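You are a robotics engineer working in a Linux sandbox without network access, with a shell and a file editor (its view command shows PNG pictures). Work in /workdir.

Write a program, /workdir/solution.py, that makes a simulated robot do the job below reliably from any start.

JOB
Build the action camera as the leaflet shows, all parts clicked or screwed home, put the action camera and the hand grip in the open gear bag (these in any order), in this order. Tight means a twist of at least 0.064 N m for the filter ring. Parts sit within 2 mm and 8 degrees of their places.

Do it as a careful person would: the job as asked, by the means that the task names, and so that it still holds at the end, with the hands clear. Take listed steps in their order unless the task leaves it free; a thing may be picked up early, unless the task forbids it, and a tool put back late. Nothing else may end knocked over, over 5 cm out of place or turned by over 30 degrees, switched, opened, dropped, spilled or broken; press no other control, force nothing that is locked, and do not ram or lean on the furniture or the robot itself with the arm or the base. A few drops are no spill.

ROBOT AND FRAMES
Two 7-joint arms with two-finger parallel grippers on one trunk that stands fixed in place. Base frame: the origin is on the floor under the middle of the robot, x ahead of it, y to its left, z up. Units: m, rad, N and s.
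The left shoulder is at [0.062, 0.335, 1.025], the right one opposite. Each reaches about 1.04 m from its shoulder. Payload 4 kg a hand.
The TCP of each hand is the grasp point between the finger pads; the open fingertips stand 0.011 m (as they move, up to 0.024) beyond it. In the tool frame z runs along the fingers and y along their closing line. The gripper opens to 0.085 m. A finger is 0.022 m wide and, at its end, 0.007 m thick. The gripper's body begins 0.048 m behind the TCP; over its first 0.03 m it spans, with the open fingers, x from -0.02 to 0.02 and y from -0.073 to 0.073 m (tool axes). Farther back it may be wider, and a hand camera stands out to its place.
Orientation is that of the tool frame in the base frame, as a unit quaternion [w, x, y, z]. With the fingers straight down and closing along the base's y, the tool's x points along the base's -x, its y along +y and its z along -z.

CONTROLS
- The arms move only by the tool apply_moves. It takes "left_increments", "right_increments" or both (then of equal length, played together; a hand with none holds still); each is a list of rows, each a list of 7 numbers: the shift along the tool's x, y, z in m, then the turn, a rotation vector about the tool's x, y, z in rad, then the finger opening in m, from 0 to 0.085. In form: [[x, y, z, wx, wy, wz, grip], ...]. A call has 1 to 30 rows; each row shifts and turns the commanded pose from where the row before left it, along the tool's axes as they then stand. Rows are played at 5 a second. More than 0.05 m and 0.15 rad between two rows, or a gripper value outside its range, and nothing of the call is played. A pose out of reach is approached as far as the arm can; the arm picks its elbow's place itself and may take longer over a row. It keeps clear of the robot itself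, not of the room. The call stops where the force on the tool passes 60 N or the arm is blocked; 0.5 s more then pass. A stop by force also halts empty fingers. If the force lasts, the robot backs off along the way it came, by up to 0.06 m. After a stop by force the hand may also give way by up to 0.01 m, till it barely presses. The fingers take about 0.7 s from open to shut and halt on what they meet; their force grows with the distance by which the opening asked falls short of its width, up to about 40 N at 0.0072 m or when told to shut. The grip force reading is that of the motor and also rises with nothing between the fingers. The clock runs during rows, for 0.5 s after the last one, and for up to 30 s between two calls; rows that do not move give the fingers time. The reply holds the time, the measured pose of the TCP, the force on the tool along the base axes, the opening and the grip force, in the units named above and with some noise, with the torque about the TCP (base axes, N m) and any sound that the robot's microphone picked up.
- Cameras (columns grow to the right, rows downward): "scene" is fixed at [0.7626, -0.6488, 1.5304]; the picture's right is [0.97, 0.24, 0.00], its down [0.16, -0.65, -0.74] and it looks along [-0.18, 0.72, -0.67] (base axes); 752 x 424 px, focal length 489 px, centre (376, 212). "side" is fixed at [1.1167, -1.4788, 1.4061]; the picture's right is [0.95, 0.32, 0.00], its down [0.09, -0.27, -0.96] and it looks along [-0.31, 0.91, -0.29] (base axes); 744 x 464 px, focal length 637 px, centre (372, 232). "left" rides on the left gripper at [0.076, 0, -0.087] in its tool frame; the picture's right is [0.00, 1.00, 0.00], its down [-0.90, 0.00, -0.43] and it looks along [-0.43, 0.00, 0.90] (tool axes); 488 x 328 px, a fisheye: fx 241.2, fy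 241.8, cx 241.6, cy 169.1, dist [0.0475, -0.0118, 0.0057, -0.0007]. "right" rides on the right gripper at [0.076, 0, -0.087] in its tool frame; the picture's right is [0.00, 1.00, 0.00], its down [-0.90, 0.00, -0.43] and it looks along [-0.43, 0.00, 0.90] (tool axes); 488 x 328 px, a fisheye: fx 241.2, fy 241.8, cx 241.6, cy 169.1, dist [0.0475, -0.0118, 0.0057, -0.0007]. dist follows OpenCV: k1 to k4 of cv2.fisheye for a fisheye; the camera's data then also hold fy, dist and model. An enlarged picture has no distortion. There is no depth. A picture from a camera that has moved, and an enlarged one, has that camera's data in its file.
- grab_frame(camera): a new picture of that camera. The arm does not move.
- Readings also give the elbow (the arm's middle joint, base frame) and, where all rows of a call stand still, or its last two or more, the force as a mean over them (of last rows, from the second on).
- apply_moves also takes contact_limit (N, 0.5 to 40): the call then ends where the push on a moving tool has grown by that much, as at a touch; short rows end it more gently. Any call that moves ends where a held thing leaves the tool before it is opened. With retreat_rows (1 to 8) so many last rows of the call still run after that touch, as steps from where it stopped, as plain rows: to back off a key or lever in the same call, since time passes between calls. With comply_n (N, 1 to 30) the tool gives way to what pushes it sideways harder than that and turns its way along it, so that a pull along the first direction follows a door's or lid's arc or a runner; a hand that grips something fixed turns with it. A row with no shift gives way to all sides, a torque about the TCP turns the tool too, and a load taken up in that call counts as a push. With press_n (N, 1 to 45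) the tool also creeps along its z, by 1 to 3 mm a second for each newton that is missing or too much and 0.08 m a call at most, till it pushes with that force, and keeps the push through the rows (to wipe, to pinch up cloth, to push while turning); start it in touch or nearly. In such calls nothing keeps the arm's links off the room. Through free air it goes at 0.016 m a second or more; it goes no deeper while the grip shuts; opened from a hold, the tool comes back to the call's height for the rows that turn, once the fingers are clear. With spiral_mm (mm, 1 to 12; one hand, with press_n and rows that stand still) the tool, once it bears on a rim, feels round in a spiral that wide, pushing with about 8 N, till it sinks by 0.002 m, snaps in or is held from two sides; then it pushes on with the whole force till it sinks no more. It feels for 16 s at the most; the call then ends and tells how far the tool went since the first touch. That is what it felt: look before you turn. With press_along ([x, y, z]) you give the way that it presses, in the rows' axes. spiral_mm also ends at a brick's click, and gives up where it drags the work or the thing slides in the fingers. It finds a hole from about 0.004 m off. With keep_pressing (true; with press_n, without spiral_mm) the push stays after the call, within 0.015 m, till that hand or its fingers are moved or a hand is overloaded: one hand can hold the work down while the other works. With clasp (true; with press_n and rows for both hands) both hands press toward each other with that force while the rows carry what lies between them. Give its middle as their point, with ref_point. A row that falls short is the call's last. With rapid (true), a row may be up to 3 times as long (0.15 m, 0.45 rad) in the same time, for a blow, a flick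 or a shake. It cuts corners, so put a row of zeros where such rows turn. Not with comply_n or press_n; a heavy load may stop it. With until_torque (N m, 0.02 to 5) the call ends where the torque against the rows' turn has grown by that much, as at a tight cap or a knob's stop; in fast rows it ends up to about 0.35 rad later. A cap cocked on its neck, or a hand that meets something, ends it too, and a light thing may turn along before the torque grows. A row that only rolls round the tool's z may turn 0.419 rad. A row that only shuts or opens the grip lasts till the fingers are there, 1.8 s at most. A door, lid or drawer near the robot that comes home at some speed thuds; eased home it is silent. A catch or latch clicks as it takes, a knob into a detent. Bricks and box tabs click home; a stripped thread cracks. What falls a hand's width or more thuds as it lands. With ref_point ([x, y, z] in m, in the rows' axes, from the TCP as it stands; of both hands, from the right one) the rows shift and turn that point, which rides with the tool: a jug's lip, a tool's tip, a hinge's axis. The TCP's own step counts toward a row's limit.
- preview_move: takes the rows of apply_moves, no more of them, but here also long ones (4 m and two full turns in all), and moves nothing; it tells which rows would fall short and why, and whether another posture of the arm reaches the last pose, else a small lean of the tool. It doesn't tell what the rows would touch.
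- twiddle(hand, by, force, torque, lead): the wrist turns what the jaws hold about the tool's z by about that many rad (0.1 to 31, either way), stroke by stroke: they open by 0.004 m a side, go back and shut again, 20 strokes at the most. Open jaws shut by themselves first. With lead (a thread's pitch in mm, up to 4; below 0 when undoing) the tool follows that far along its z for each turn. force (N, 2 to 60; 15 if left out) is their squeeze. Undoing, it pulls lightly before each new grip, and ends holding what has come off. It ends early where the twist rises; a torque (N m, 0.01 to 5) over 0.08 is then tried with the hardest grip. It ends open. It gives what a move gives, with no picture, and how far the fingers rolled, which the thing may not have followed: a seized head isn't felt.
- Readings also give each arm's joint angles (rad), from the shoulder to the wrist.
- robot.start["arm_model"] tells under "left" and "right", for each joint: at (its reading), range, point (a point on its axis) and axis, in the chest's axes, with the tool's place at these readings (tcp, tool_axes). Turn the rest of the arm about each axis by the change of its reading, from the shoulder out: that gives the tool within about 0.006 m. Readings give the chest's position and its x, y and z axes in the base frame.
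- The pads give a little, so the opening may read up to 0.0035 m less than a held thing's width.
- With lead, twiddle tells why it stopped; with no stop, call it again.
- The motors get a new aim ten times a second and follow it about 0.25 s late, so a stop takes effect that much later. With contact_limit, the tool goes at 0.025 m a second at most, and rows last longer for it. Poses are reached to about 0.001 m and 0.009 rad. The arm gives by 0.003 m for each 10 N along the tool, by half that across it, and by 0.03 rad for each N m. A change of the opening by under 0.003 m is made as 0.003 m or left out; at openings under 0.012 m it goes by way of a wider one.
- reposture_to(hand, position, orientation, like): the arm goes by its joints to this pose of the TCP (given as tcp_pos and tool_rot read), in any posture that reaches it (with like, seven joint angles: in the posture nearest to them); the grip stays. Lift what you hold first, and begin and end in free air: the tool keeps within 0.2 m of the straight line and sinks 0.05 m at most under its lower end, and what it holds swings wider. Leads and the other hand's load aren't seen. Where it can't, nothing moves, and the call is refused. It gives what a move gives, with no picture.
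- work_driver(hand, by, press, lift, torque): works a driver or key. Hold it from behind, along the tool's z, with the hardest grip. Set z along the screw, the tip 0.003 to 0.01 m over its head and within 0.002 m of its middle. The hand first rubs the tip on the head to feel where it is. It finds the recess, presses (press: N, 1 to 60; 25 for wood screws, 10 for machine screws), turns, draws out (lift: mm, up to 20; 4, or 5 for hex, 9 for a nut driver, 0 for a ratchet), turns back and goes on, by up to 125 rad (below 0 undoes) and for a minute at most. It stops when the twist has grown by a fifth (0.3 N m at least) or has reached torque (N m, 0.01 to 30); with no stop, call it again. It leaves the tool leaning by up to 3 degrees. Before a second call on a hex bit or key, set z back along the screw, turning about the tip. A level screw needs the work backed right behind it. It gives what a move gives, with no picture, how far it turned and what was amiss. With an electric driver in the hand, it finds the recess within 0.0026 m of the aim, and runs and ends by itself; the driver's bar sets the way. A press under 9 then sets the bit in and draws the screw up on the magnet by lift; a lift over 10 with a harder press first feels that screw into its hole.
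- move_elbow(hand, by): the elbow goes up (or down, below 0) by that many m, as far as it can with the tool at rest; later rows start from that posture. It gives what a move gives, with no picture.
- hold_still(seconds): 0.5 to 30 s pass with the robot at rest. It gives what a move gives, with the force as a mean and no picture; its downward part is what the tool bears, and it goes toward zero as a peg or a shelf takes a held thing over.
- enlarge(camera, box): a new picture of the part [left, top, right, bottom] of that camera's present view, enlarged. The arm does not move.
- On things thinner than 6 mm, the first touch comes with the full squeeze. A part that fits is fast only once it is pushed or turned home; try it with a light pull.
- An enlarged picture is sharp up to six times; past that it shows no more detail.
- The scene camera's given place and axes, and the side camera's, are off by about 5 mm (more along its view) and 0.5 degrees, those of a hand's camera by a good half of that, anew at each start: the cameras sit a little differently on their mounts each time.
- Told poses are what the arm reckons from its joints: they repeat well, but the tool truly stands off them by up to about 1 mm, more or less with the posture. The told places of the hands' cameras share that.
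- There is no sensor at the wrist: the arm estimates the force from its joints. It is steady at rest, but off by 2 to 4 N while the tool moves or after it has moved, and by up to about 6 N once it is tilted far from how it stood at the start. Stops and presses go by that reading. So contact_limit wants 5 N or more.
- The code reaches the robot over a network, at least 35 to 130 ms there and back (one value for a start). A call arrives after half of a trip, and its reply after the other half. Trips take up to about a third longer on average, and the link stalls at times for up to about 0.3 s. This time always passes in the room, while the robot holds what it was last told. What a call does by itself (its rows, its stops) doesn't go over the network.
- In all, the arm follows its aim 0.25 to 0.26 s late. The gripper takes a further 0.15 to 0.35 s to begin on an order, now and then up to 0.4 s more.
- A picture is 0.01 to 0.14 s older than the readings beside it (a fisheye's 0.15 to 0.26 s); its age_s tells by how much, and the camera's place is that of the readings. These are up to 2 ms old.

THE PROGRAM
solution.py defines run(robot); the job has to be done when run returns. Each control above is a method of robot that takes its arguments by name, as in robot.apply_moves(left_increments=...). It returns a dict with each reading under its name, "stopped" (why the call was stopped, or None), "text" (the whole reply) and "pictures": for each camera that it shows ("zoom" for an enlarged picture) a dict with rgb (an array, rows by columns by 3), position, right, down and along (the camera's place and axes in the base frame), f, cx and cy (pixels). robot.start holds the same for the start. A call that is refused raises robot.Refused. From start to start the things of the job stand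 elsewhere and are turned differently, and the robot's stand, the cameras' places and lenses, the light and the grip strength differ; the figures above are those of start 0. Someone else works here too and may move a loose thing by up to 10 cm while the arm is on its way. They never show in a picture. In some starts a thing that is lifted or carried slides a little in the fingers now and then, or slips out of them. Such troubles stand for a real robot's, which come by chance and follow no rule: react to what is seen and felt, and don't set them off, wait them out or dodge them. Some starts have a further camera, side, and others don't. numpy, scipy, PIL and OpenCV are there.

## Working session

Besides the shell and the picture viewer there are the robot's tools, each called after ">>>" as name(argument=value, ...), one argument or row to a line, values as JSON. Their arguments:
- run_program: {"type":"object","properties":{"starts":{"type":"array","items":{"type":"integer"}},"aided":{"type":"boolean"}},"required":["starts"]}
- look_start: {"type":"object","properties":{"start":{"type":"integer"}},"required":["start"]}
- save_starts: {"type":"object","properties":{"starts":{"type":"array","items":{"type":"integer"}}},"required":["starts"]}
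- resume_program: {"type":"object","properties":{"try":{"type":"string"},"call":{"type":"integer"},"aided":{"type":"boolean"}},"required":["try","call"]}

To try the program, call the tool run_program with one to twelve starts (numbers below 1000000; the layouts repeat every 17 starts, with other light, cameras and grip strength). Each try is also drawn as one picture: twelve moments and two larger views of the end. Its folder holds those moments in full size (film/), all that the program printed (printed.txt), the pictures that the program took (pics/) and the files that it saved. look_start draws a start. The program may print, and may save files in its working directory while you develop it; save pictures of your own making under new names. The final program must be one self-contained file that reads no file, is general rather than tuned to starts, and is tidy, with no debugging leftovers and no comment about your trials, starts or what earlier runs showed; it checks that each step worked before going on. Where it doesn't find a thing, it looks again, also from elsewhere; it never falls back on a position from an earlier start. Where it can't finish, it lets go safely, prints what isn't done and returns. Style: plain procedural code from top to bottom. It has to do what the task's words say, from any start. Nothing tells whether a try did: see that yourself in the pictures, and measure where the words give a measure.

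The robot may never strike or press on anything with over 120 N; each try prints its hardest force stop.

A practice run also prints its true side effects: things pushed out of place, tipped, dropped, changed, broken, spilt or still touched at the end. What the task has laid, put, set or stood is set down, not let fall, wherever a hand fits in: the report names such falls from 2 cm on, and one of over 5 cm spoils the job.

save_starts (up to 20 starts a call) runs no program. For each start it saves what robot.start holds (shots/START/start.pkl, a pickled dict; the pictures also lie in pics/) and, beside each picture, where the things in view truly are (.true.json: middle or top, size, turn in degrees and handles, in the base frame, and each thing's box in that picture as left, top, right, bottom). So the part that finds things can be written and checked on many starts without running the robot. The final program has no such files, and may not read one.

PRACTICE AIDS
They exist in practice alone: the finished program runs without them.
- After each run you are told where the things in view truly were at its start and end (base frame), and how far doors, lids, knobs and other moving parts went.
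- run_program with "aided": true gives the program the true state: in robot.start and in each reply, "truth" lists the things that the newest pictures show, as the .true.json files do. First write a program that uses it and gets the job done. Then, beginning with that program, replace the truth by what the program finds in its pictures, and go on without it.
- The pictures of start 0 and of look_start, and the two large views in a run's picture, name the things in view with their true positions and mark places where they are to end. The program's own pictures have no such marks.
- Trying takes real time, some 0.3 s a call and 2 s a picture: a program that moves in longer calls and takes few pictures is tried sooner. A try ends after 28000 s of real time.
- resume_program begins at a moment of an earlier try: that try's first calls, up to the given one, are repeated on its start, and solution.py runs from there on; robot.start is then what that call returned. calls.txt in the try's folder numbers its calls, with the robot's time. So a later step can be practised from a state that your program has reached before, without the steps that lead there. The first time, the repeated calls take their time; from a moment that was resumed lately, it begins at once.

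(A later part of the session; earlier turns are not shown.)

>>> run_program(
  starts=[52,53,56,57,58,59,60,61,63,64,65,66],
  aided=true,
)

```text
start 52: the program ran to its end; ended at 853 s after 333 calls; force stops 0; side effects: none; picture: runs/019_start52/film.png
truly, at the start (base frame, m): action camera middle [0.52, -0.122, 0.756], turned -7.0 degrees; memory card middle [0.506, 0.053, 0.761], turned -45.0 degrees; camera battery middle [0.387, 0.132, 0.747], turned -30.0 degrees; lens module middle [0.62, 0.025, 0.764], turned -106.0 degrees; front cover middle [0.663, -0.13, 0.76], turned 106.0 degrees; filter ring middle [0.59, -0.166, 0.754], turned -45.0 degrees; lens cap middle [0.655, -0.231, 0.754], turned -45.0 degrees; shutter cap middle [0.707, -0.18, 0.753], turned 34.0 degrees; open gear bag middle [0.619, 0.315, 0.794]; hand grip middle [0.498, 0.207, 0.789], turned -66.0 degrees; small work board middle [0.566, -0.071, 0.749], turned -45.0 degrees
truly, at the end (base frame, m): action camera middle [0.521, -0.052, 0.756], turned -30.0 degrees; memory card middle [0.546, -0.066, 0.765], turned -30.0 degrees; camera battery middle [0.477, 0.072, 0.756], turned -106.0 degrees; lens module middle [0.62, 0.025, 0.764], turned -106.0 degrees; front cover middle [0.663, -0.13, 0.76], turned 106.0 degrees; filter ring middle [0.591, -0.166, 0.754], turned -45.0 degrees; lens cap middle [0.656, -0.231, 0.754], turned -45.0 degrees; shutter cap middle [0.707, -0.18, 0.753], turned 34.0 degrees; open gear bag middle [0.619, 0.315, 0.794]; hand grip middle [0.5, 0.194, 0.79], turned -87.0 degrees; cabin door lever middle [0.573, 0.66, 1.021], turned to -0.0 degrees (shut 0.0, open 40.0)
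truly, parts that move: cabin door lever turns from 0 (shut) to 40 (open) degrees: -0 at the start, -0 to -0 on the way, -0 at the end
INJECT body <526.5,-108.3,765.0 y0.5 t0.3>
memory card: the body slipped out of the fingers
INJECT battery <474.5,53.4,770.3 y77.0 t0.3>
battery: the battery slipped out of the fingers
battery: the battery can't be got at
battery: the battery can't be got at
battery: the battery can't be got at
battery: the battery can't be got at
battery: the battery can't be got at
battery: the battery can't be got at
not done: fit the battery, fit the lens module, fit the front cover, fit the filter ring, fit the lens cap, fit the shutter cap, pack the body, pack the hand grip
calls 333 pics 105 time 853.3 cpu 210 rss 270

start 53: the program ran to its end; ended at 479 s after 173 calls; force stops 0; side effects: none; picture: runs/019_start53/film.png
truly, at the start (base frame, m): action camera middle [0.362, -0.054, 0.756], turned -18.0 degrees; memory card middle [0.445, 0.08, 0.761], turned -90.0 degrees; camera battery middle [0.392, 0.087, 0.761], turned 6.0 degrees; lens module middle [0.476, 0.023, 0.767], turned 171.0 degrees; front cover middle [0.417, -0.207, 0.76], turned 95.0 degrees; filter ring middle [0.34, -0.175, 0.754], turned 20.0 degrees; lens cap middle [0.413, -0.132, 0.754], turned 87.0 degrees; shutter cap middle [0.431, -0.035, 0.753], turned 165.0 degrees; open gear bag middle [0.71, 0.185, 0.794]; hand grip middle [0.55, 0.129, 0.789], turned 17.0 degrees
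truly, at the end (base frame, m): action camera middle [0.362, -0.054, 0.756], turned -18.0 degrees; memory card middle [0.377, -0.074, 0.764], turned 72.0 degrees; camera battery middle [0.392, 0.087, 0.761], turned 6.0 degrees; lens module middle [0.476, 0.023, 0.767], turned 171.0 degrees; front cover middle [0.417, -0.207, 0.76], turned 95.0 degrees; filter ring middle [0.34, -0.175, 0.754], turned 19.0 degrees; lens cap middle [0.413, -0.132, 0.754], turned 87.0 degrees; shutter cap middle [0.431, -0.035, 0.753], turned 165.0 degrees; open gear bag middle [0.71, 0.185, 0.794]; hand grip middle [0.542, 0.187, 0.79], turned 9.0 degrees
truly, parts that move: cabin door lever turns from 0 (shut) to 40 (open) degrees: -0 at the start, -0 to -0 on the way, -0 at the end
memory card: the memory card slipped out of the fingers
memory card: the memory card isn't to be seen
memory card: the memory card isn't to be seen
memory card: the fingers missed the memory card
memory card: the memory card isn't to be seen
memory card: the memory card isn't to be seen
memory card: the memory card isn't to be seen
memory card: the memory card isn't to be seen
not done: fit the memory card, fit the battery, fit the lens module, fit the front cover, fit the filter ring, fit the lens cap, fit the shutter cap, pack the body, pack the hand grip
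calls 173 pics 57 time 478.8 cpu 159 rss 260

start 56: the program ran to its end; ended at 1106 s after 567 calls; force stops 0; side effects: none; picture: runs/019_start56/film.png
truly, at the start (base frame, m): action camera middle [0.443, -0.03, 0.756], turned 178.0 degrees; memory card middle [0.448, 0.079, 0.761], turned -88.0 degrees; camera battery middle [0.475, 0.127, 0.761], turned -155.0 degrees; lens module middle [0.299, 0.032, 0.764], turned -78.0 degrees; front cover middle [0.44, -0.126, 0.76], turned 154.0 degrees; filter ring middle [0.36, -0.139, 0.754], turned -88.0 degrees; lens cap middle [0.388, -0.228, 0.754], turned -111.0 degrees; shutter cap middle [0.349, -0.081, 0.753], turned 122.0 degrees; open gear bag middle [0.71, 0.185, 0.794]; hand grip middle [0.414, 0.19, 0.798], turned -123.0 degrees; camera leaflet middle [0.657, -0.135, 0.873], turned -95.0 degrees; small work board middle [0.407, -0.052, 0.749], turned -88.0 degrees
truly, at the end (base frame, m): action camera middle [0.433, -0.02, 0.756], turned 150.0 degrees; memory card middle [0.408, -0.006, 0.765], turned -30.0 degrees; camera battery middle [0.42, -0.013, 0.765], turned 150.0 degrees; lens module middle [0.446, -0.028, 0.771], turned 149.0 degrees; front cover middle [0.433, -0.02, 0.774], turned 150.0 degrees; filter ring middle [0.446, -0.028, 0.786], turned -102.0 degrees; lens cap middle [0.446, -0.028, 0.789], turned -89.0 degrees; shutter cap middle [0.358, 0.012, 0.756], turned -180.0 degrees; open gear bag middle [0.71, 0.185, 0.794]; hand grip middle [0.415, 0.19, 0.798], turned -123.0 degrees
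truly, parts that move: cabin door lever turns from 0 (shut) to 40 (open) degrees: -0 at the start, -0 to -0 on the way, -0 at the end
INJECT shutter cap <364.1,-71.4,792.7 y17.5 t0.3>
shutter cap: the shutter cap slipped out of the fingers
shutter cap: the shutter cap isn't where it was seen
shutter cap: the shutter cap isn't where it was seen
shutter cap: the shutter cap isn't where it was seen
shutter cap: the shutter cap isn't where it was seen
shutter cap: the shutter cap isn't where it was seen
shutter cap: the shutter cap isn't where it was seen
shutter cap: the shutter cap isn't where it was seen
not done: fit the shutter cap, pack the body, pack the hand grip
calls 567 pics 172 time 1106.2 cpu 204 rss 282

start 57: the program ran to its end; ended at 998 s after 546 calls; force stops 0; side effects: none; picture: runs/019_start57/film.png
truly, at the start (base frame, m): action camera middle [0.648, -0.139, 0.756], turned 45.0 degrees; memory card middle [0.612, 0.019, 0.761], turned -44.0 degrees; camera battery middle [0.46, 0.047, 0.758], turned 77.0 degrees; lens module middle [0.551, -0.096, 0.767], turned -76.0 degrees; front cover middle [0.788, -0.166, 0.76], turned -44.0 degrees; filter ring middle [0.7, -0.199, 0.754], turned -44.0 degrees; lens cap middle [0.766, -0.263, 0.754], turned -44.0 degrees; shutter cap middle [0.678, -0.068, 0.753], turned 135.0 degrees; open gear bag middle [0.725, 0.28, 0.794]; hand grip middle [0.537, 0.049, 0.798], turned 30.0 degrees
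truly, at the end (base frame, m): action camera middle [0.732, 0.284, 0.748], turned -135.0 degrees; memory card middle [0.711, 0.264, 0.757], turned 45.0 degrees; camera battery middle [0.722, 0.274, 0.757], turned -135.0 degrees; lens module middle [0.743, 0.295, 0.763], turned 44.0 degrees; front cover middle [0.732, 0.284, 0.766], turned -135.0 degrees; filter ring middle [0.743, 0.295, 0.778], turned 153.0 degrees; lens cap middle [0.743, 0.295, 0.781], turned -73.0 degrees; shutter cap middle [0.717, 0.27, 0.777], turned 164.0 degrees; open gear bag middle [0.725, 0.28, 0.794]; hand grip middle [0.691, 0.317, 0.79], turned 179.0 degrees; cabin door lever middle [0.679, 0.624, 1.021], turned to -0.0 degrees (shut 0.0, open 40.0)
truly, parts that move: cabin door lever turns from 0 (shut) to 40 (open) degrees: -0 at the start, -0 to -0 on the way, -0 at the end
INJECT memory card <613.3,19.1,774.1 y135.6 t0.3>
memory card: the memory card slipped out of the fingers
memory card: the memory card isn't where it was seen
INJECT front cover <660.9,-115.6,800.8 y5.2 t0.2>
front cover: the front cover slipped out of the fingers
INJECT body <707.4,23.1,768.6 y-162.8 t10.7>
body: the body slipped out of the fingers
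done
calls 546 pics 129 time 997.6 cpu 166 rss 267

start 58: the program ran to its end; ended at 802 s after 344 calls; force stops 0; side effects: none; picture: runs/019_start58/film.png
truly, at the start (base frame, m): action camera middle [0.359, 0.015, 0.756], turned 168.0 degrees; memory card middle [0.445, 0.08, 0.761], turned -90.0 degrees; camera battery middle [0.566, 0.174, 0.752], turned -45.0 degrees; lens module middle [0.493, -0.201, 0.767], turned -177.0 degrees; front cover middle [0.435, -0.175, 0.76], turned -90.0 degrees; filter ring middle [0.337, -0.131, 0.754], turned -7.0 degrees; lens cap middle [0.35, -0.227, 0.754], turned -90.0 degrees; shutter cap middle [0.415, -0.04, 0.753], turned -131.0 degrees; open gear bag middle [0.71, 0.185, 0.794]; hand grip middle [0.423, 0.259, 0.757], turned 1.0 degrees; camera leaflet middle [0.669, -0.114, 0.873], turned -90.0 degrees; small work board middle [0.4, -0.05, 0.749], turned -90.0 degrees
truly, at the end (base frame, m): action camera middle [0.402, 0.052, 0.761], turned 40.0 degrees; memory card middle [0.421, 0.07, 0.777], turned -140.0 degrees; camera battery middle [0.412, 0.059, 0.772], turned -140.0 degrees; lens module middle [0.335, 0.012, 0.767], turned -141.0 degrees; front cover middle [0.435, -0.175, 0.76], turned -90.0 degrees; filter ring middle [0.337, -0.131, 0.754], turned -7.0 degrees; lens cap middle [0.35, -0.227, 0.754], turned -90.0 degrees; shutter cap middle [0.415, -0.04, 0.753], turned -131.0 degrees; open gear bag middle [0.71, 0.185, 0.794]; hand grip middle [0.423, 0.259, 0.757], turned 1.0 degrees
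truly, parts that move: cabin door lever turns from 0 (shut) to 40 (open) degrees: -0 at the start, -0 to -0 on the way, -0 at the end
INJECT lens module <391.3,6.1,790.6 y-10.2 t0.1>
lens module: the lens module slipped out of the fingers
lens module: the lens module isn't where it was seen
lens module: the lens module isn't where it was seen
lens module: the lens module isn't where it was seen
lens module: the lens module isn't where it was seen
lens module: the lens module isn't where it was seen
INJECT body <402.3,52.6,770.2 y39.5 t1.7>
lens module: the body slipped out of the fingers
lens module: the body isn't where it was seen
not done: fit the lens module, fit the front cover, fit the filter ring, fit the lens cap, fit the shutter cap, pack the body, pack the hand grip
calls 344 pics 108 time 801.8 cpu 194 rss 263

start 59: the program ran to its end; ended at 467 s after 166 calls; force stops 0; side effects: none; picture: runs/019_start59/film.png
truly, at the start (base frame, m): action camera middle [0.668, -0.1, 0.756], turned -72.0 degrees; memory card middle [0.612, 0.018, 0.761], turned -45.0 degrees; camera battery middle [0.489, 0.052, 0.761], turned -58.0 degrees; lens module middle [0.599, -0.186, 0.764], turned 52.0 degrees; front cover middle [0.785, -0.17, 0.76], turned -45.0 degrees; filter ring middle [0.706, -0.173, 0.754], turned 120.0 degrees; lens cap middle [0.762, -0.267, 0.754], turned -45.0 degrees; shutter cap middle [0.707, -0.239, 0.753], turned 13.0 degrees; open gear bag middle [0.725, 0.28, 0.794]; hand grip middle [0.474, -0.108, 0.789], turned -17.0 degrees
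truly, at the end (base frame, m): action camera middle [0.614, -0.078, 0.756], turned -60.0 degrees; memory card middle [0.617, -0.097, 0.769], turned -60.0 degrees; camera battery middle [0.489, 0.052, 0.761], turned -58.0 degrees; lens module middle [0.599, -0.186, 0.764], turned 52.0 degrees; front cover middle [0.785, -0.17, 0.76], turned -45.0 degrees; filter ring middle [0.706, -0.173, 0.754], turned 120.0 degrees; lens cap middle [0.762, -0.267, 0.754], turned -45.0 degrees; shutter cap middle [0.707, -0.239, 0.753], turned 13.0 degrees; open gear bag middle [0.725, 0.28, 0.794]; hand grip middle [0.474, -0.108, 0.789], turned -17.0 degrees; cabin door lever middle [0.679, 0.624, 1.021], turned to -0.0 degrees (shut 0.0, open 40.0)
truly, parts that move: cabin door lever turns from 0 (shut) to 40 (open) degrees: -0 at the start, -0 to -0 on the way, -0 at the end
INJECT memory card <611.7,-101.2,774.2 y121.7 t0.2>
memory card: the memory card slipped out of the fingers
memory card: the memory card isn't to be seen
memory card: the memory card isn't to be seen
memory card: the memory card isn't to be seen
memory card: the memory card isn't to be seen
memory card: the memory card isn't to be seen
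memory card: the memory card isn't to be seen
memory card: the memory card isn't to be seen
not done: fit the memory card, fit the battery, fit the lens module, fit the front cover, fit the filter ring, fit the lens cap, fit the shutter cap, pack the body, pack the hand grip
calls 166 pics 54 time 466.9 cpu 161 rss 254

start 60: the program ran to its end; ended at 765 s after 361 calls; force stops 0; side effects: none; picture: runs/019_start60/film.png
truly, at the start (base frame, m): action camera middle [0.575, -0.042, 0.756], turned -101.0 degrees; memory card middle [0.541, 0.018, 0.761], turned -45.0 degrees; camera battery middle [0.528, 0.128, 0.756], turned 139.0 degrees; lens module middle [0.519, -0.151, 0.767], turned -67.0 degrees; front cover middle [0.714, -0.17, 0.76], turned -45.0 degrees; filter ring middle [0.588, -0.18, 0.754], turned 83.0 degrees; lens cap middle [0.691, -0.267, 0.754], turned -45.0 degrees; shutter cap middle [0.626, -0.121, 0.753], turned -26.0 degrees; open gear bag middle [0.654, 0.28, 0.794]; hand grip middle [0.524, 0.06, 0.798], turned 81.0 degrees; small work board middle [0.601, -0.106, 0.749], turned -45.0 degrees
truly, at the end (base frame, m): action camera middle [0.598, -0.067, 0.756], turned -89.0 degrees; memory card middle [0.601, -0.095, 0.769], turned -90.0 degrees; camera battery middle [0.599, -0.081, 0.765], turned 91.0 degrees; lens module middle [0.525, -0.078, 0.767], turned 37.0 degrees; front cover middle [0.714, -0.17, 0.76], turned -45.0 degrees; filter ring middle [0.588, -0.18, 0.754], turned 83.0 degrees; lens cap middle [0.691, -0.267, 0.754], turned -45.0 degrees; shutter cap middle [0.626, -0.121, 0.753], turned -26.0 degrees; open gear bag middle [0.654, 0.28, 0.794]; hand grip middle [0.423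, 0.001, 0.798], turned 57.0 degrees; cabin door lever middle [0.608, 0.624, 1.021], turned to -0.0 degrees (shut 0.0, open 40.0); cabin door middle [0.404, 0.828, 0.999], turned to 0.0 degrees (shut 0.0, open 100.0)
truly, parts that move: cabin door lever turns from 0 (shut) to 40 (open) degrees: -0 at the start, -0 to -0 on the way, -0 at the end; cabin door turns from 0 (shut) to 100 (open) degrees: 0 at the start, 0 to 0 on the way, 0 at the end
INJECT memory card <541.3,-35.3,774.3 y100.0 t0.2>
memory card: the memory card slipped out of the fingers
memory card: the memory card isn't where it was seen
memory card: the memory card isn't to be seen
memory card: the memory card isn't to be seen
INJECT lens module <523.9,-108.0,779.7 y131.2 t0.6>
memory card: the lens module slipped out of the fingers
memory card: the memory card isn't to be seen
lens module: the body isn't where it was seen
INJECT lens module <525.4,-78.1,789.4 y36.7 t0.1>
lens module: the lens module slipped out of the fingers
not done: fit the lens module, fit the front cover, fit the filter ring, fit the lens cap, fit the shutter cap, pack the body, pack the hand grip
calls 361 pics 97 time 764.8 cpu 185 rss 272

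start 61: the program ran to its end; ended at 589 s after 235 calls; force stops 0; side effects: none; picture: runs/019_start61/film.png
truly, at the start (base frame, m): action camera middle [0.446, -0.054, 0.756], turned 123.0 degrees; memory card middle [0.545, 0.08, 0.761], turned -90.0 degrees; camera battery middle [0.349, 0.092, 0.752], turned -150.0 degrees; lens module middle [0.575, 0.02, 0.767], turned 24.0 degrees; front cover middle [0.535, -0.175, 0.76], turned -90.0 degrees; filter ring middle [0.475, -0.162, 0.754], turned -136.0 degrees; lens cap middle [0.465, -0.234, 0.754], turned 17.0 degrees; shutter cap middle [0.532, -0.045, 0.753], turned 151.0 degrees; open gear bag middle [0.81, 0.185, 0.794]; hand grip middle [0.458, 0.221, 0.789], turned -173.0 degrees; small work board middle [0.5, -0.05, 0.749], turned -90.0 degrees; camera leaflet middle [0.765, -0.128, 0.873], turned -99.0 degrees
truly, at the end (base frame, m): action camera middle [0.477, 0.016, 0.756], turned 30.0 degrees; memory card middle [0.517, 0.074, 0.757], turned -128.0 degrees; camera battery middle [0.349, 0.092, 0.752], turned -150.0 degrees; lens module middle [0.575, 0.02, 0.767], turned 24.0 degrees; front cover middle [0.533, -0.114, 0.76], turned -91.0 degrees; filter ring middle [0.475, -0.162, 0.754], turned -136.0 degrees; lens cap middle [0.465, -0.234, 0.754], turned 17.0 degrees; shutter cap middle [0.532, -0.045, 0.753], turned 151.0 degrees; open gear bag middle [0.81, 0.185, 0.794]; hand grip middle [0.458, 0.221, 0.789], turned -173.0 degrees
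INJECT memory card <545.8,80.0,770.9 y89.8 t0.1>
memory card: the memory card slipped out of the fingers
memory card: the memory card isn't to be seen
INJECT memory card <513.6,67.0,774.7 y56.3 t0.3>
memory card: the memory card slipped out of the fingers
memory card: the memory card isn't where it was seen
memory card: the fingers missed the memory card
memory card: the memory card isn't where it was seen
memory card: the fingers missed the memory card
memory card: the memory card isn't where it was seen
not done: fit the memory card, fit the battery, fit the lens module, fit the front cover, fit the filter ring, fit the lens cap, fit the shutter cap, pack the body, pack the hand grip
calls 235 pics 84 time 589.4 cpu 181 rss 253

start 63: the program ran to its end; ended at 1009 s after 548 calls; force stops 0; side effects: none; picture: runs/019_start63/film.png
truly, at the start (base frame, m): action camera middle [0.575, -0.159, 0.756], turned -85.0 degrees; memory card middle [0.541, 0.018, 0.761], turned -45.0 degrees; camera battery middle [0.334, 0.013, 0.752], turned -71.0 degrees; lens module middle [0.689, -0.07, 0.767], turned 80.0 degrees; front cover middle [0.753, -0.22, 0.76], turned 120.0 degrees; filter ring middle [0.587, -0.041, 0.754], turned -153.0 degrees; lens cap middle [0.691, -0.267, 0.754], turned -45.0 degrees; shutter cap middle [0.648, -0.178, 0.753], turned -77.0 degrees; open gear bag middle [0.654, 0.28, 0.794]; hand grip middle [0.435, -0.071, 0.798], turned -159.0 degrees; small work board middle [0.601, -0.106, 0.749], turned -45.0 degrees
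truly, at the end (base frame, m): action camera middle [0.657, 0.282, 0.748], turned -136.0 degrees; memory card middle [0.637, 0.262, 0.757], turned -136.0 degrees; camera battery middle [0.647, 0.273, 0.757], turned -136.0 degrees; lens module middle [0.668, 0.293, 0.763], turned 44.0 degrees; front cover middle [0.657, 0.282, 0.766], turned -135.0 degrees; filter ring middle [0.668, 0.293, 0.778], turned -131.0 degrees; lens cap middle [0.668, 0.293, 0.781], turned 94.0 degrees; shutter cap middle [0.643, 0.268, 0.777], turned 135.0 degrees; open gear bag middle [0.654, 0.28, 0.794]; hand grip middle [0.621, 0.315, 0.79], turned -37.0 degrees; cabin door middle [0.404, 0.828, 0.999], turned to 0.0 degrees (shut 0.0, open 100.0)
truly, parts that move: cabin door turns from 0 (shut) to 100 (open) degrees: 0 at the start, 0 to 0 on the way, 0 at the end
INJECT body <578.7,-150.6,765.4 y-99.7 t0.1>
memory card: the body slipped out of the fingers
INJECT memory card <542.5,9.4,770.7 y127.6 t0.1>
memory card: the memory card slipped out of the fingers
INJECT memory card <542.7,7.7,777.6 y-45.8 t82.6>
memory card: the memory card slipped out of the fingers
done
calls 548 pics 122 time 1009.2 cpu 157 rss 244

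start 64: the program ran to its end; ended at 1169 s after 599 calls; force stops 0; side effects: none; picture: runs/019_start64/film.png
truly, at the start (base frame, m): action camera middle [0.652, -0.055, 0.756], turned -138.0 degrees; memory card middle [0.576, 0.053, 0.761], turned -45.0 degrees; camera battery middle [0.667, 0.124, 0.752], turned -100.0 degrees; lens module middle [0.52, -0.078, 0.767], turned -72.0 degrees; front cover middle [0.75, -0.134, 0.76], turned -45.0 degrees; filter ring middle [0.661, -0.166, 0.754], turned -45.0 degrees; lens cap middle [0.726, -0.231, 0.754], turned -45.0 degrees; shutter cap middle [0.687, -0.213, 0.753], turned -128.0 degrees; open gear bag middle [0.69, 0.315, 0.794]; hand grip middle [0.457, 0.05, 0.798], turned -78.0 degrees; small work board middle [0.636, -0.071, 0.749], turned -45.0 degrees
truly, at the end (base frame, m): action camera middle [0.691, 0.318, 0.748], turned -136.0 degrees; memory card middle [0.67, 0.299, 0.757], turned -136.0 degrees; camera battery middle [0.682, 0.308, 0.757], turned 44.0 degrees; lens module middle [0.702, 0.329, 0.763], turned -136.0 degrees; front cover middle [0.691, 0.318, 0.766], turned -136.0 degrees; filter ring middle [0.702, 0.329, 0.778], turned -38.0 degrees; lens cap middle [0.702, 0.329, 0.781], turned 87.0 degrees; shutter cap middle [0.677, 0.304, 0.777], turned 100.0 degrees; open gear bag middle [0.69, 0.315, 0.794]; hand grip middle [0.653, 0.357, 0.79], turned -107.0 degrees; cabin door lever middle [0.644, 0.66, 1.021], turned to -0.0 degrees (shut 0.0, open 40.0)
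truly, parts that move: cabin door lever turns from 0 (shut) to 40 (open) degrees: -0 at the start, -0 to -0 on the way, -0 at the end
memory card: the memory card slipped out of the fingers
INJECT memory card <609.7,1.5,760.3 y84.6 t0.3>
memory card: the memory card slipped out of the fingers
INJECT body <653.7,-24.9,765.0 y109.4 t0.2>
lens cap: the body slipped out of the fingers
INJECT hand grip <599.8,49.4,768.1 y24.8 t0.4>
hand grip: the hand grip slipped out of the fingers
done
calls 599 pics 130 time 1168.6 cpu 165 rss 268

start 65: the program ran to its end; ended at 779 s after 307 calls; force stops 1, the hardest at 60 N; side effects: none; picture: runs/019_start65/film.png
truly, at the start (base frame, m): action camera middle [0.682, -0.066, 0.756], turned -61.0 degrees; memory card middle [0.576, 0.053, 0.761], turned -45.0 degrees; camera battery middle [0.507, 0.206, 0.752], turned 124.0 degrees; lens module middle [0.647, 0.03, 0.767], turned -136.0 degrees; front cover middle [0.75, -0.134, 0.76], turned -45.0 degrees; filter ring middle [0.661, -0.166, 0.754], turned -45.0 degrees; lens cap middle [0.711, -0.219, 0.754], turned -145.0 degrees; shutter cap middle [0.62, 0.002, 0.753], turned 142.0 degrees; open gear bag middle [0.69, 0.315, 0.794]; hand grip middle [0.52, 0.057, 0.798], turned -78.0 degrees; small work board middle [0.636, -0.071, 0.749], turned -45.0 degrees
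truly, at the end (base frame, m): action camera middle [0.618, -0.082, 0.756], turned 30.0 degrees; memory card middle [0.576, 0.017, 0.75], turned -85.0 degrees; camera battery middle [0.507, 0.206, 0.752], turned 124.0 degrees; lens module middle [0.647, 0.03, 0.767], turned -136.0 degrees; front cover middle [0.75, -0.134, 0.76], turned -45.0 degrees; filter ring middle [0.661, -0.166, 0.754], turned -45.0 degrees; lens cap middle [0.711, -0.219, 0.754], turned -145.0 degrees; shutter cap middle [0.62, 0.002, 0.753], turned 142.0 degrees; open gear bag middle [0.69, 0.315, 0.794]; hand grip middle [0.46, 0.04, 0.798], turned -92.0 degrees; cabin door lever middle [0.644, 0.66, 1.021], turned to -0.0 degrees (shut 0.0, open 40.0)
truly, parts that move: cabin door lever turns from 0 (shut) to 40 (open) degrees: -0 at the start, -0 to -0 on the way, -0 at the end
INJECT memory card <576.8,44.7,770.9 y128.0 t0.2>
memory card: the memory card slipped out of the fingers
memory card: the fingers missed the memory card
memory card: the fingers missed the memory card
memory card: the fingers missed the memory card
memory card: stopped in row 1 (left hand): the force on the tool passed its limit at 60 N (the readings are from after the stop); the commanded pose is now the measured one
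memory card: the fingers missed the memory card
memory card: the fingers missed the memory card
memory card: the fingers missed the memory card
not done: fit the memory card, fit the battery, fit the lens module, fit the front cover, fit the filter ring, fit the lens cap, fit the shutter cap, pack the body, pack the hand grip
calls 307 pics 94 time 779.0 cpu 196 rss 260

start 66: the program ran to its end; ended at 843 s after 358 calls; force stops 0; side effects: none; picture: runs/019_start66/film.png
truly, at the start (base frame, m): action camera middle [0.544, -0.144, 0.756], turned 59.0 degrees; memory card middle [0.576, -0.018, 0.761], turned -45.0 degrees; camera battery middle [0.419, -0.095, 0.752], turned 73.0 degrees; lens module middle [0.677, -0.116, 0.767], turned 69.0 degrees; front cover middle [0.728, -0.197, 0.76], turned 59.0 degrees; filter ring middle [0.661, -0.237, 0.754], turned -45.0 degrees; lens cap middle [0.746, -0.299, 0.754], turned -103.0 degrees; shutter cap middle [0.617, -0.127, 0.753], turned -38.0 degrees; open gear bag middle [0.69, 0.244, 0.794]; hand grip middle [0.505, 0.107, 0.789], turned 81.0 degrees
truly, at the end (base frame, m): action camera middle [0.566, -0.108, 0.756], turned -30.0 degrees; memory card middle [0.515, -0.043, 0.75], turned -138.0 degrees; camera battery middle [0.419, -0.095, 0.752], turned 73.0 degrees; lens module middle [0.679, -0.117, 0.767], turned 69.0 degrees; front cover middle [0.729, -0.198, 0.76], turned 59.0 degrees; filter ring middle [0.662, -0.238, 0.754], turned -45.0 degrees; lens cap middle [0.747, -0.3, 0.754], turned -103.0 degrees; shutter cap middle [0.619, -0.127, 0.753], turned -38.0 degrees; open gear bag middle [0.69, 0.244, 0.794]; hand grip middle [0.505, 0.107, 0.789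], turned 81.0 degrees; cabin door lever middle [0.644, 0.589, 1.021], turned to -0.0 degrees (shut 0.0, open 40.0); cabin door middle [0.439, 0.793, 0.999], turned to 0.0 degrees (shut 0.0, open 100.0)
truly, parts that move: cabin door lever turns from 0 (shut) to 40 (open) degrees: -0 at the start, -0 to -0 on the way, -0 at the end; cabin door turns from 0 (shut) to 100 (open) degrees: 0 at the start, 0 to 0 on the way, 0 at the end
INJECT memory card <563.0,-25.1,769.6 y155.3 t0.0>
memory card: the memory card slipped out of the fingers
memory card: the memory card can't be got at
memory card: the memory card isn't where it was seen
memory card: the memory card isn't where it was seen
memory card: the memory card slipped out of the fingers
memory card: the fingers missed the memory card
memory card: the fingers missed the memory card
memory card: the fingers missed the memory card
not done: fit the memory card, fit the battery, fit the lens module, fit the front cover, fit the filter ring, fit the lens cap, fit the shutter cap, pack the body, pack the hand grip
calls 358 pics 118 time 843.3 cpu 213 rss 266
```

```bash
cd /workdir; for s in 63 65; do echo == $s; awk '/INJECT memory/{f=1} f' runs/019_start$s/log.txt | grep -v "find_part\|find_furn\|survey" | head -48 | cut -c1-200; done
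```

```text
== 63
[96] 224s   INJECT memory card 2 20 <542.5,9.4,770.7 y127.6 t0.1>
[98] 228s   MISHAP the memory card slipped out of the fingers
[98] 228s  MISHAP the memory card slipped out of the fingers
[98] 228s > recover
[109] 250s > fit memory card
[111] 275s  locate body =  <591.3,-125.7,749.0 y-150.2 t0.0> true [0.59, -0.126, 0.756] -150.0 0 [0.92] 0.6s
[115] 281s  locate memory card =  <544.5,5.8,749.9 y-77.0 t90.0> true [0.552, -0.003, 0.75] 7.0 90 [0.83, 0.83] 1.5s
[115] 281s  > put_aside memory card [memory card]
[119] 287s   locate memory card =  <544.4,5.7,750.1 y-86.1 t90.0> true [0.552, -0.003, 0.75] 7.0 90 [0.83, 0.83] 1.6s
[119] 287s   > pick memory card right 0.032 <-22.4,-0.0,31.0 y180.0 t34.4>
[124] 304s    measure memory card pic36 = True <543.8,6.1,749.7 y-44.2 t89.9> d=[-0.6   0.43 -0.39] [0.84] 0.3s
[126] 307s    guard <566.4,-15.2,774.4 y135.1 t55.7> F [-2.3, 0.2, -1.5] Tz -0.25 w 0.0437 
[128] 309s    settle [-0.09  0.19  0.4 ] [-0.01  0.18  0.09] calls 2
[129] 310s    guard STOP <566.1,-15.4,770.3 y135.0 t55.7> F [-1.8, -0.6, 1.2] Tz -0.22 w 0.0437 
[131] 313s   > set_down <542.1,18.5,753.5 y-45.4 t0.0>
[132] 314s    INJECT memory card 2 17 <542.7,7.7,777.6 y-45.8 t82.6>
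[134] 318s    MISHAP the memory card slipped out of the fingers
[134] 318s   MISHAP the memory card slipped out of the fingers
[134] 318s  MISHAP the memory card slipped out of the fingers
[134] 318s > recover
[145] 341s > fit memory card
[147] 362s  locate body =  <591.7,-125.9,748.7 y-150.1 t0.0> true [0.59, -0.126, 0.756] -150.0 0 [0.93] 0.6s
[151] 370s  locate memory card =  <553.4,-1.5,750.0 y-57.9 t90.0> true [0.561, -0.01, 0.75] -2.0 90 [0.83, 0.83] 1.5s
[151] 370s  > put_aside memory card [memory card]
[155] 382s   locate memory card =  <553.6,-1.7,750.0 y-57.8 t90.0> true [0.561, -0.01, 0.75] -2.0 90 [0.83, 0.82] 1.7s
[155] 382s   > pick memory card right 0.032 <-25.8,-0.0,24.0 y180.0 t57.3>
[159] 398s    measure memory card pic46 = True <552.9,-1.6,750.7 y52.9 t90.0> d=[-0.76  0.12  0.73] [0.86] 0.3s
[161] 401s    guard <569.2,-17.7,779.4 y136.8 t32.8> F [-2.0, -0.2, 0.4] Tz -0.15 w 0.0431 
[162] 402s    settle [-0.01  0.56  0.51] [ 0.08 -0.01 -0.26] calls 1
[163] 404s    guard STOP <570.3,-18.4,773.4 y137.4 t32.7> F [-1.8, -1.5, -0.3] Tz -0.18 w 0.0431 
[165] 407s   > set_down <541.7,18.4,753.5 y-45.3 t0.0>
[167] 411s    measure_grip pic47 = True d=[-0.25 -0.02  0.32] r=[-0.02  0.4   0.03] [0.83, 0.72] 0.3s
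[167] 411s    measure holder pic47 = True <541.4,17.3,748.6 y135.2 t0.1> d=[-0.33 -1.1  -0.9 ] [0.71] 0.2s
[168] 412s    settle [-0.04  0.02  0.03] [0.04 0.13 0.32] calls 1
[169] 414s    guard <523.0,34.7,776.5 y134.7 t57.7> F [1.8, -0.2, -0.2] Tz 0.19 w 0.0319 in body [ -26.98 -149.56    3.5 ]
[173] 422s  locate memory card =  <541.6,18.0,749.0 y134.8 t0.1> true [0.54, 0.018, 0.761] -45.0 0 [0.7] 0.5s
[173] 422s  > pick memory card right 0.002 <0.0,0.0,37.4 y-90.0 t0.0>
[175] 425s   measure memory card pic49 = True <541.6,18.0,749.5 y134.8 t0.1> d=[-0.05 -0.06  0.54] [0.69] 0.3s
[177] 428s   guard <541.4,18.5,789.6 y45.1 t0.2> F [-0.8, -0.3, 2.4] Tz 0.03 w 0.0132 
[178] 429s   settle [-0.15  0.44  0.62] [-0.04  0.02 -0.31] calls 1
[180] 431s  > insert memory card <29.0,0.0,4.0 y180.0 t0.0>
[182] 436s   measure_grip pic50 = True d=[-0.33  0.   -0.03] r=[-0.01  0.08  0.  ] [0.94, 0.8] 0.3s
[182] 436s   measure body pic50 = True <591.2,-126.7,748.5 y-150.2 t0.0> d=[-0.47 -0.76 -0.17] [0.95] 0.3s
[184] 440s   guard <566.3,-141.3,803.1 y-60.3 t0.3> F [1.0, -0.4, -0.3] Tz -0.01 w 0.002 in body [29.01 -0.38 17.67]
[185] 440s   measure_grip pic51 = True d=[-0.7   0.03  0.07] r=[-0.05 -0.19  0.01] [0.9, 0.56] 0.3s
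[185] 440s   measure body pic51 = True <591.4,-125.9,749.4 y-150.2 t0.0> d=[0.16 0.8  0.93] [0.84] 0.0s
[187] 442s   settle [-0.09  0.09 -0.39] [-0.01  0.21  0.04] calls 2
[188] 444s   guard STOP <566.4,-141.2,798.5 y-60.3 t0.2> F [0.6, 0.1, 0.2] Tz 0.17 w 0.002 in body [29.24 -0.16 12.09]
== 65
[88] 175s   INJECT memory card 2 20 <576.8,44.7,770.9 y128.0 t0.2>
[90] 178s   MISHAP the memory card slipped out of the fingers
[90] 178s  MISHAP the memory card slipped out of the fingers
[90] 178s > recover
[101] 202s > fit memory card
[103] 224s  locate body =  <618.5,-82.3,749.2 y30.4 t0.0> true [0.618, -0.082, 0.756] 30.0 0 [0.96] 0.6s
[107] 231s  locate memory card =  <580.2,41.3,750.0 y-73.9 t90.0> true [0.588, 0.033, 0.75] -86.0 90 [0.85, 0.84] 1.3s
[107] 231s  > put_aside memory card [memory card]
[111] 238s   locate memory card =  <580.4,41.5,749.8 y-62.8 t90.0> true [0.588, 0.033, 0.75] -86.0 90 [0.84, 0.84] 1.9s
[111] 238s   > pick memory card left 0.032 <-25.5,-0.0,12.9 y0.0 t90.0>
[113] 241s    measure memory card pic34 = True <579.9,41.4,749.6 y-39.2 t89.9> d=[-0.53 -0.09 -0.17] [0.71] 0.3s
[115] 244s    guard <589.5,32.2,777.4 y-44.5 t0.3> F [-2.0, -0.7, 0.3] Tz 0.07 w 0.0431 
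[116] 245s    settle [ 0.26 -0.1  -0.07] [-0.17  0.13  0.11] calls 1
[117] 248s    guard STOP <589.3,32.2,770.8 y-44.5 t0.1> F [-3.3, 0.8, 1.0] Tz 0.1 w 0.0431 
[118] 249s    MISHAP the fingers missed the memory card
[118] 249s   MISHAP the fingers missed the memory card
[118] 249s  MISHAP the fingers missed the memory card
[118] 249s > recover
[129] 272s > fit memory card
[131] 296s  locate body =  <618.1,-82.7,748.6 y30.4 t0.1> true [0.618, -0.082, 0.756] 30.0 0 [0.88] 0.8s
[135] 304s  locate memory card =  <578.6,39.0,750.4 y-75.8 t90.0> true [0.587, 0.031, 0.75] -85.0 90 [0.87, 0.87] 1.5s
[135] 304s  > put_aside memory card [memory card]
[139] 313s   locate memory card =  <578.8,39.0,750.3 y-91.4 t90.0> true [0.587, 0.031, 0.75] -85.0 90 [0.87, 0.87] 1.7s
[139] 313s   > pick memory card left 0.032 <-25.5,-0.0,12.9 y0.0 t90.0>
[144] 330s    measure memory card pic44 = True <578.3,39.3,750.0 y-38.1 t89.9> d=[-0.47  0.31 -0.33] [0.73] 0.4s
[146] 333s    guard <587.2,30.3,778.2 y-44.3 t0.3> F [-1.8, -0.3, 1.5] Tz 0.16 w 0.0431 
[147] 334s    settle [ 0.06 -0.07  0.28] [-0.11 -0.03 -0.07] calls 1
[148] 336s    guard <587.8,29.9,770.7 y-44.3 t0.1> F [-3.1, 0.0, 6.0] Tz 0.14 w 0.0431 
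[149] 338s    MISHAP the fingers missed the memory card
[149] 338s   MISHAP the fingers missed the memory card
[149] 338s  MISHAP the fingers missed the memory card
[149] 338s > recover
[160] 361s > fit memory card
[162] 382s  locate body =  <618.7,-82.5,749.2 y30.4 t0.0> true [0.618, -0.082, 0.756] 30.0 0 [0.87] 0.8s
[166] 390s  locate memory card =  <577.2,36.6,750.1 y-141.1 t90.0> true [0.585, 0.028, 0.75] -85.0 90 [0.8, 0.8] 1.6s
[166] 390s  > put_aside memory card [memory card]
[170] 399s   locate memory card =  <577.1,36.7,750.1 y-145.1 t90.0> true [0.585, 0.028, 0.75] -85.0 90 [0.8, 0.8] 1.5s
[170] 399s   > pick memory card left 0.032 <-25.5,-0.0,12.9 y0.0 t90.0>
[175] 416s    measure memory card pic54 = True <576.6,36.5,750.1 y-33.1 t89.9> d=[-0.52 -0.15  0.01] [0.69] 0.3s
[177] 419s    guard <585.7,27.6,777.8 y-43.8 t0.3> F [-1.7, -0.1, 2.3] Tz 0.15 w 0.0431 
[178] 420s    settle [ 0.53 -0.1  -0.62] [-0.25  0.26  0.17] calls 1
[179] 423s    guard STOP <586.3,27.3,771.0 y-44.2 t0.3> F [-1.9, -0.4, 2.3] Tz 0.03 w 0.0431 
[180] 424s    MISHAP the fingers missed the memory card
[180] 424s   MISHAP the fingers missed the memory card
[180] 424s  MISHAP the fingers missed the memory card
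[180] 424s > recover
[191] 447s > fit memory card
[193] 466s  locate body =  <618.9,-82.5,749.3 y30.4 t0.0> true [0.618, -0.082, 0.756] 30.0 0 [0.87] 0.7s
```

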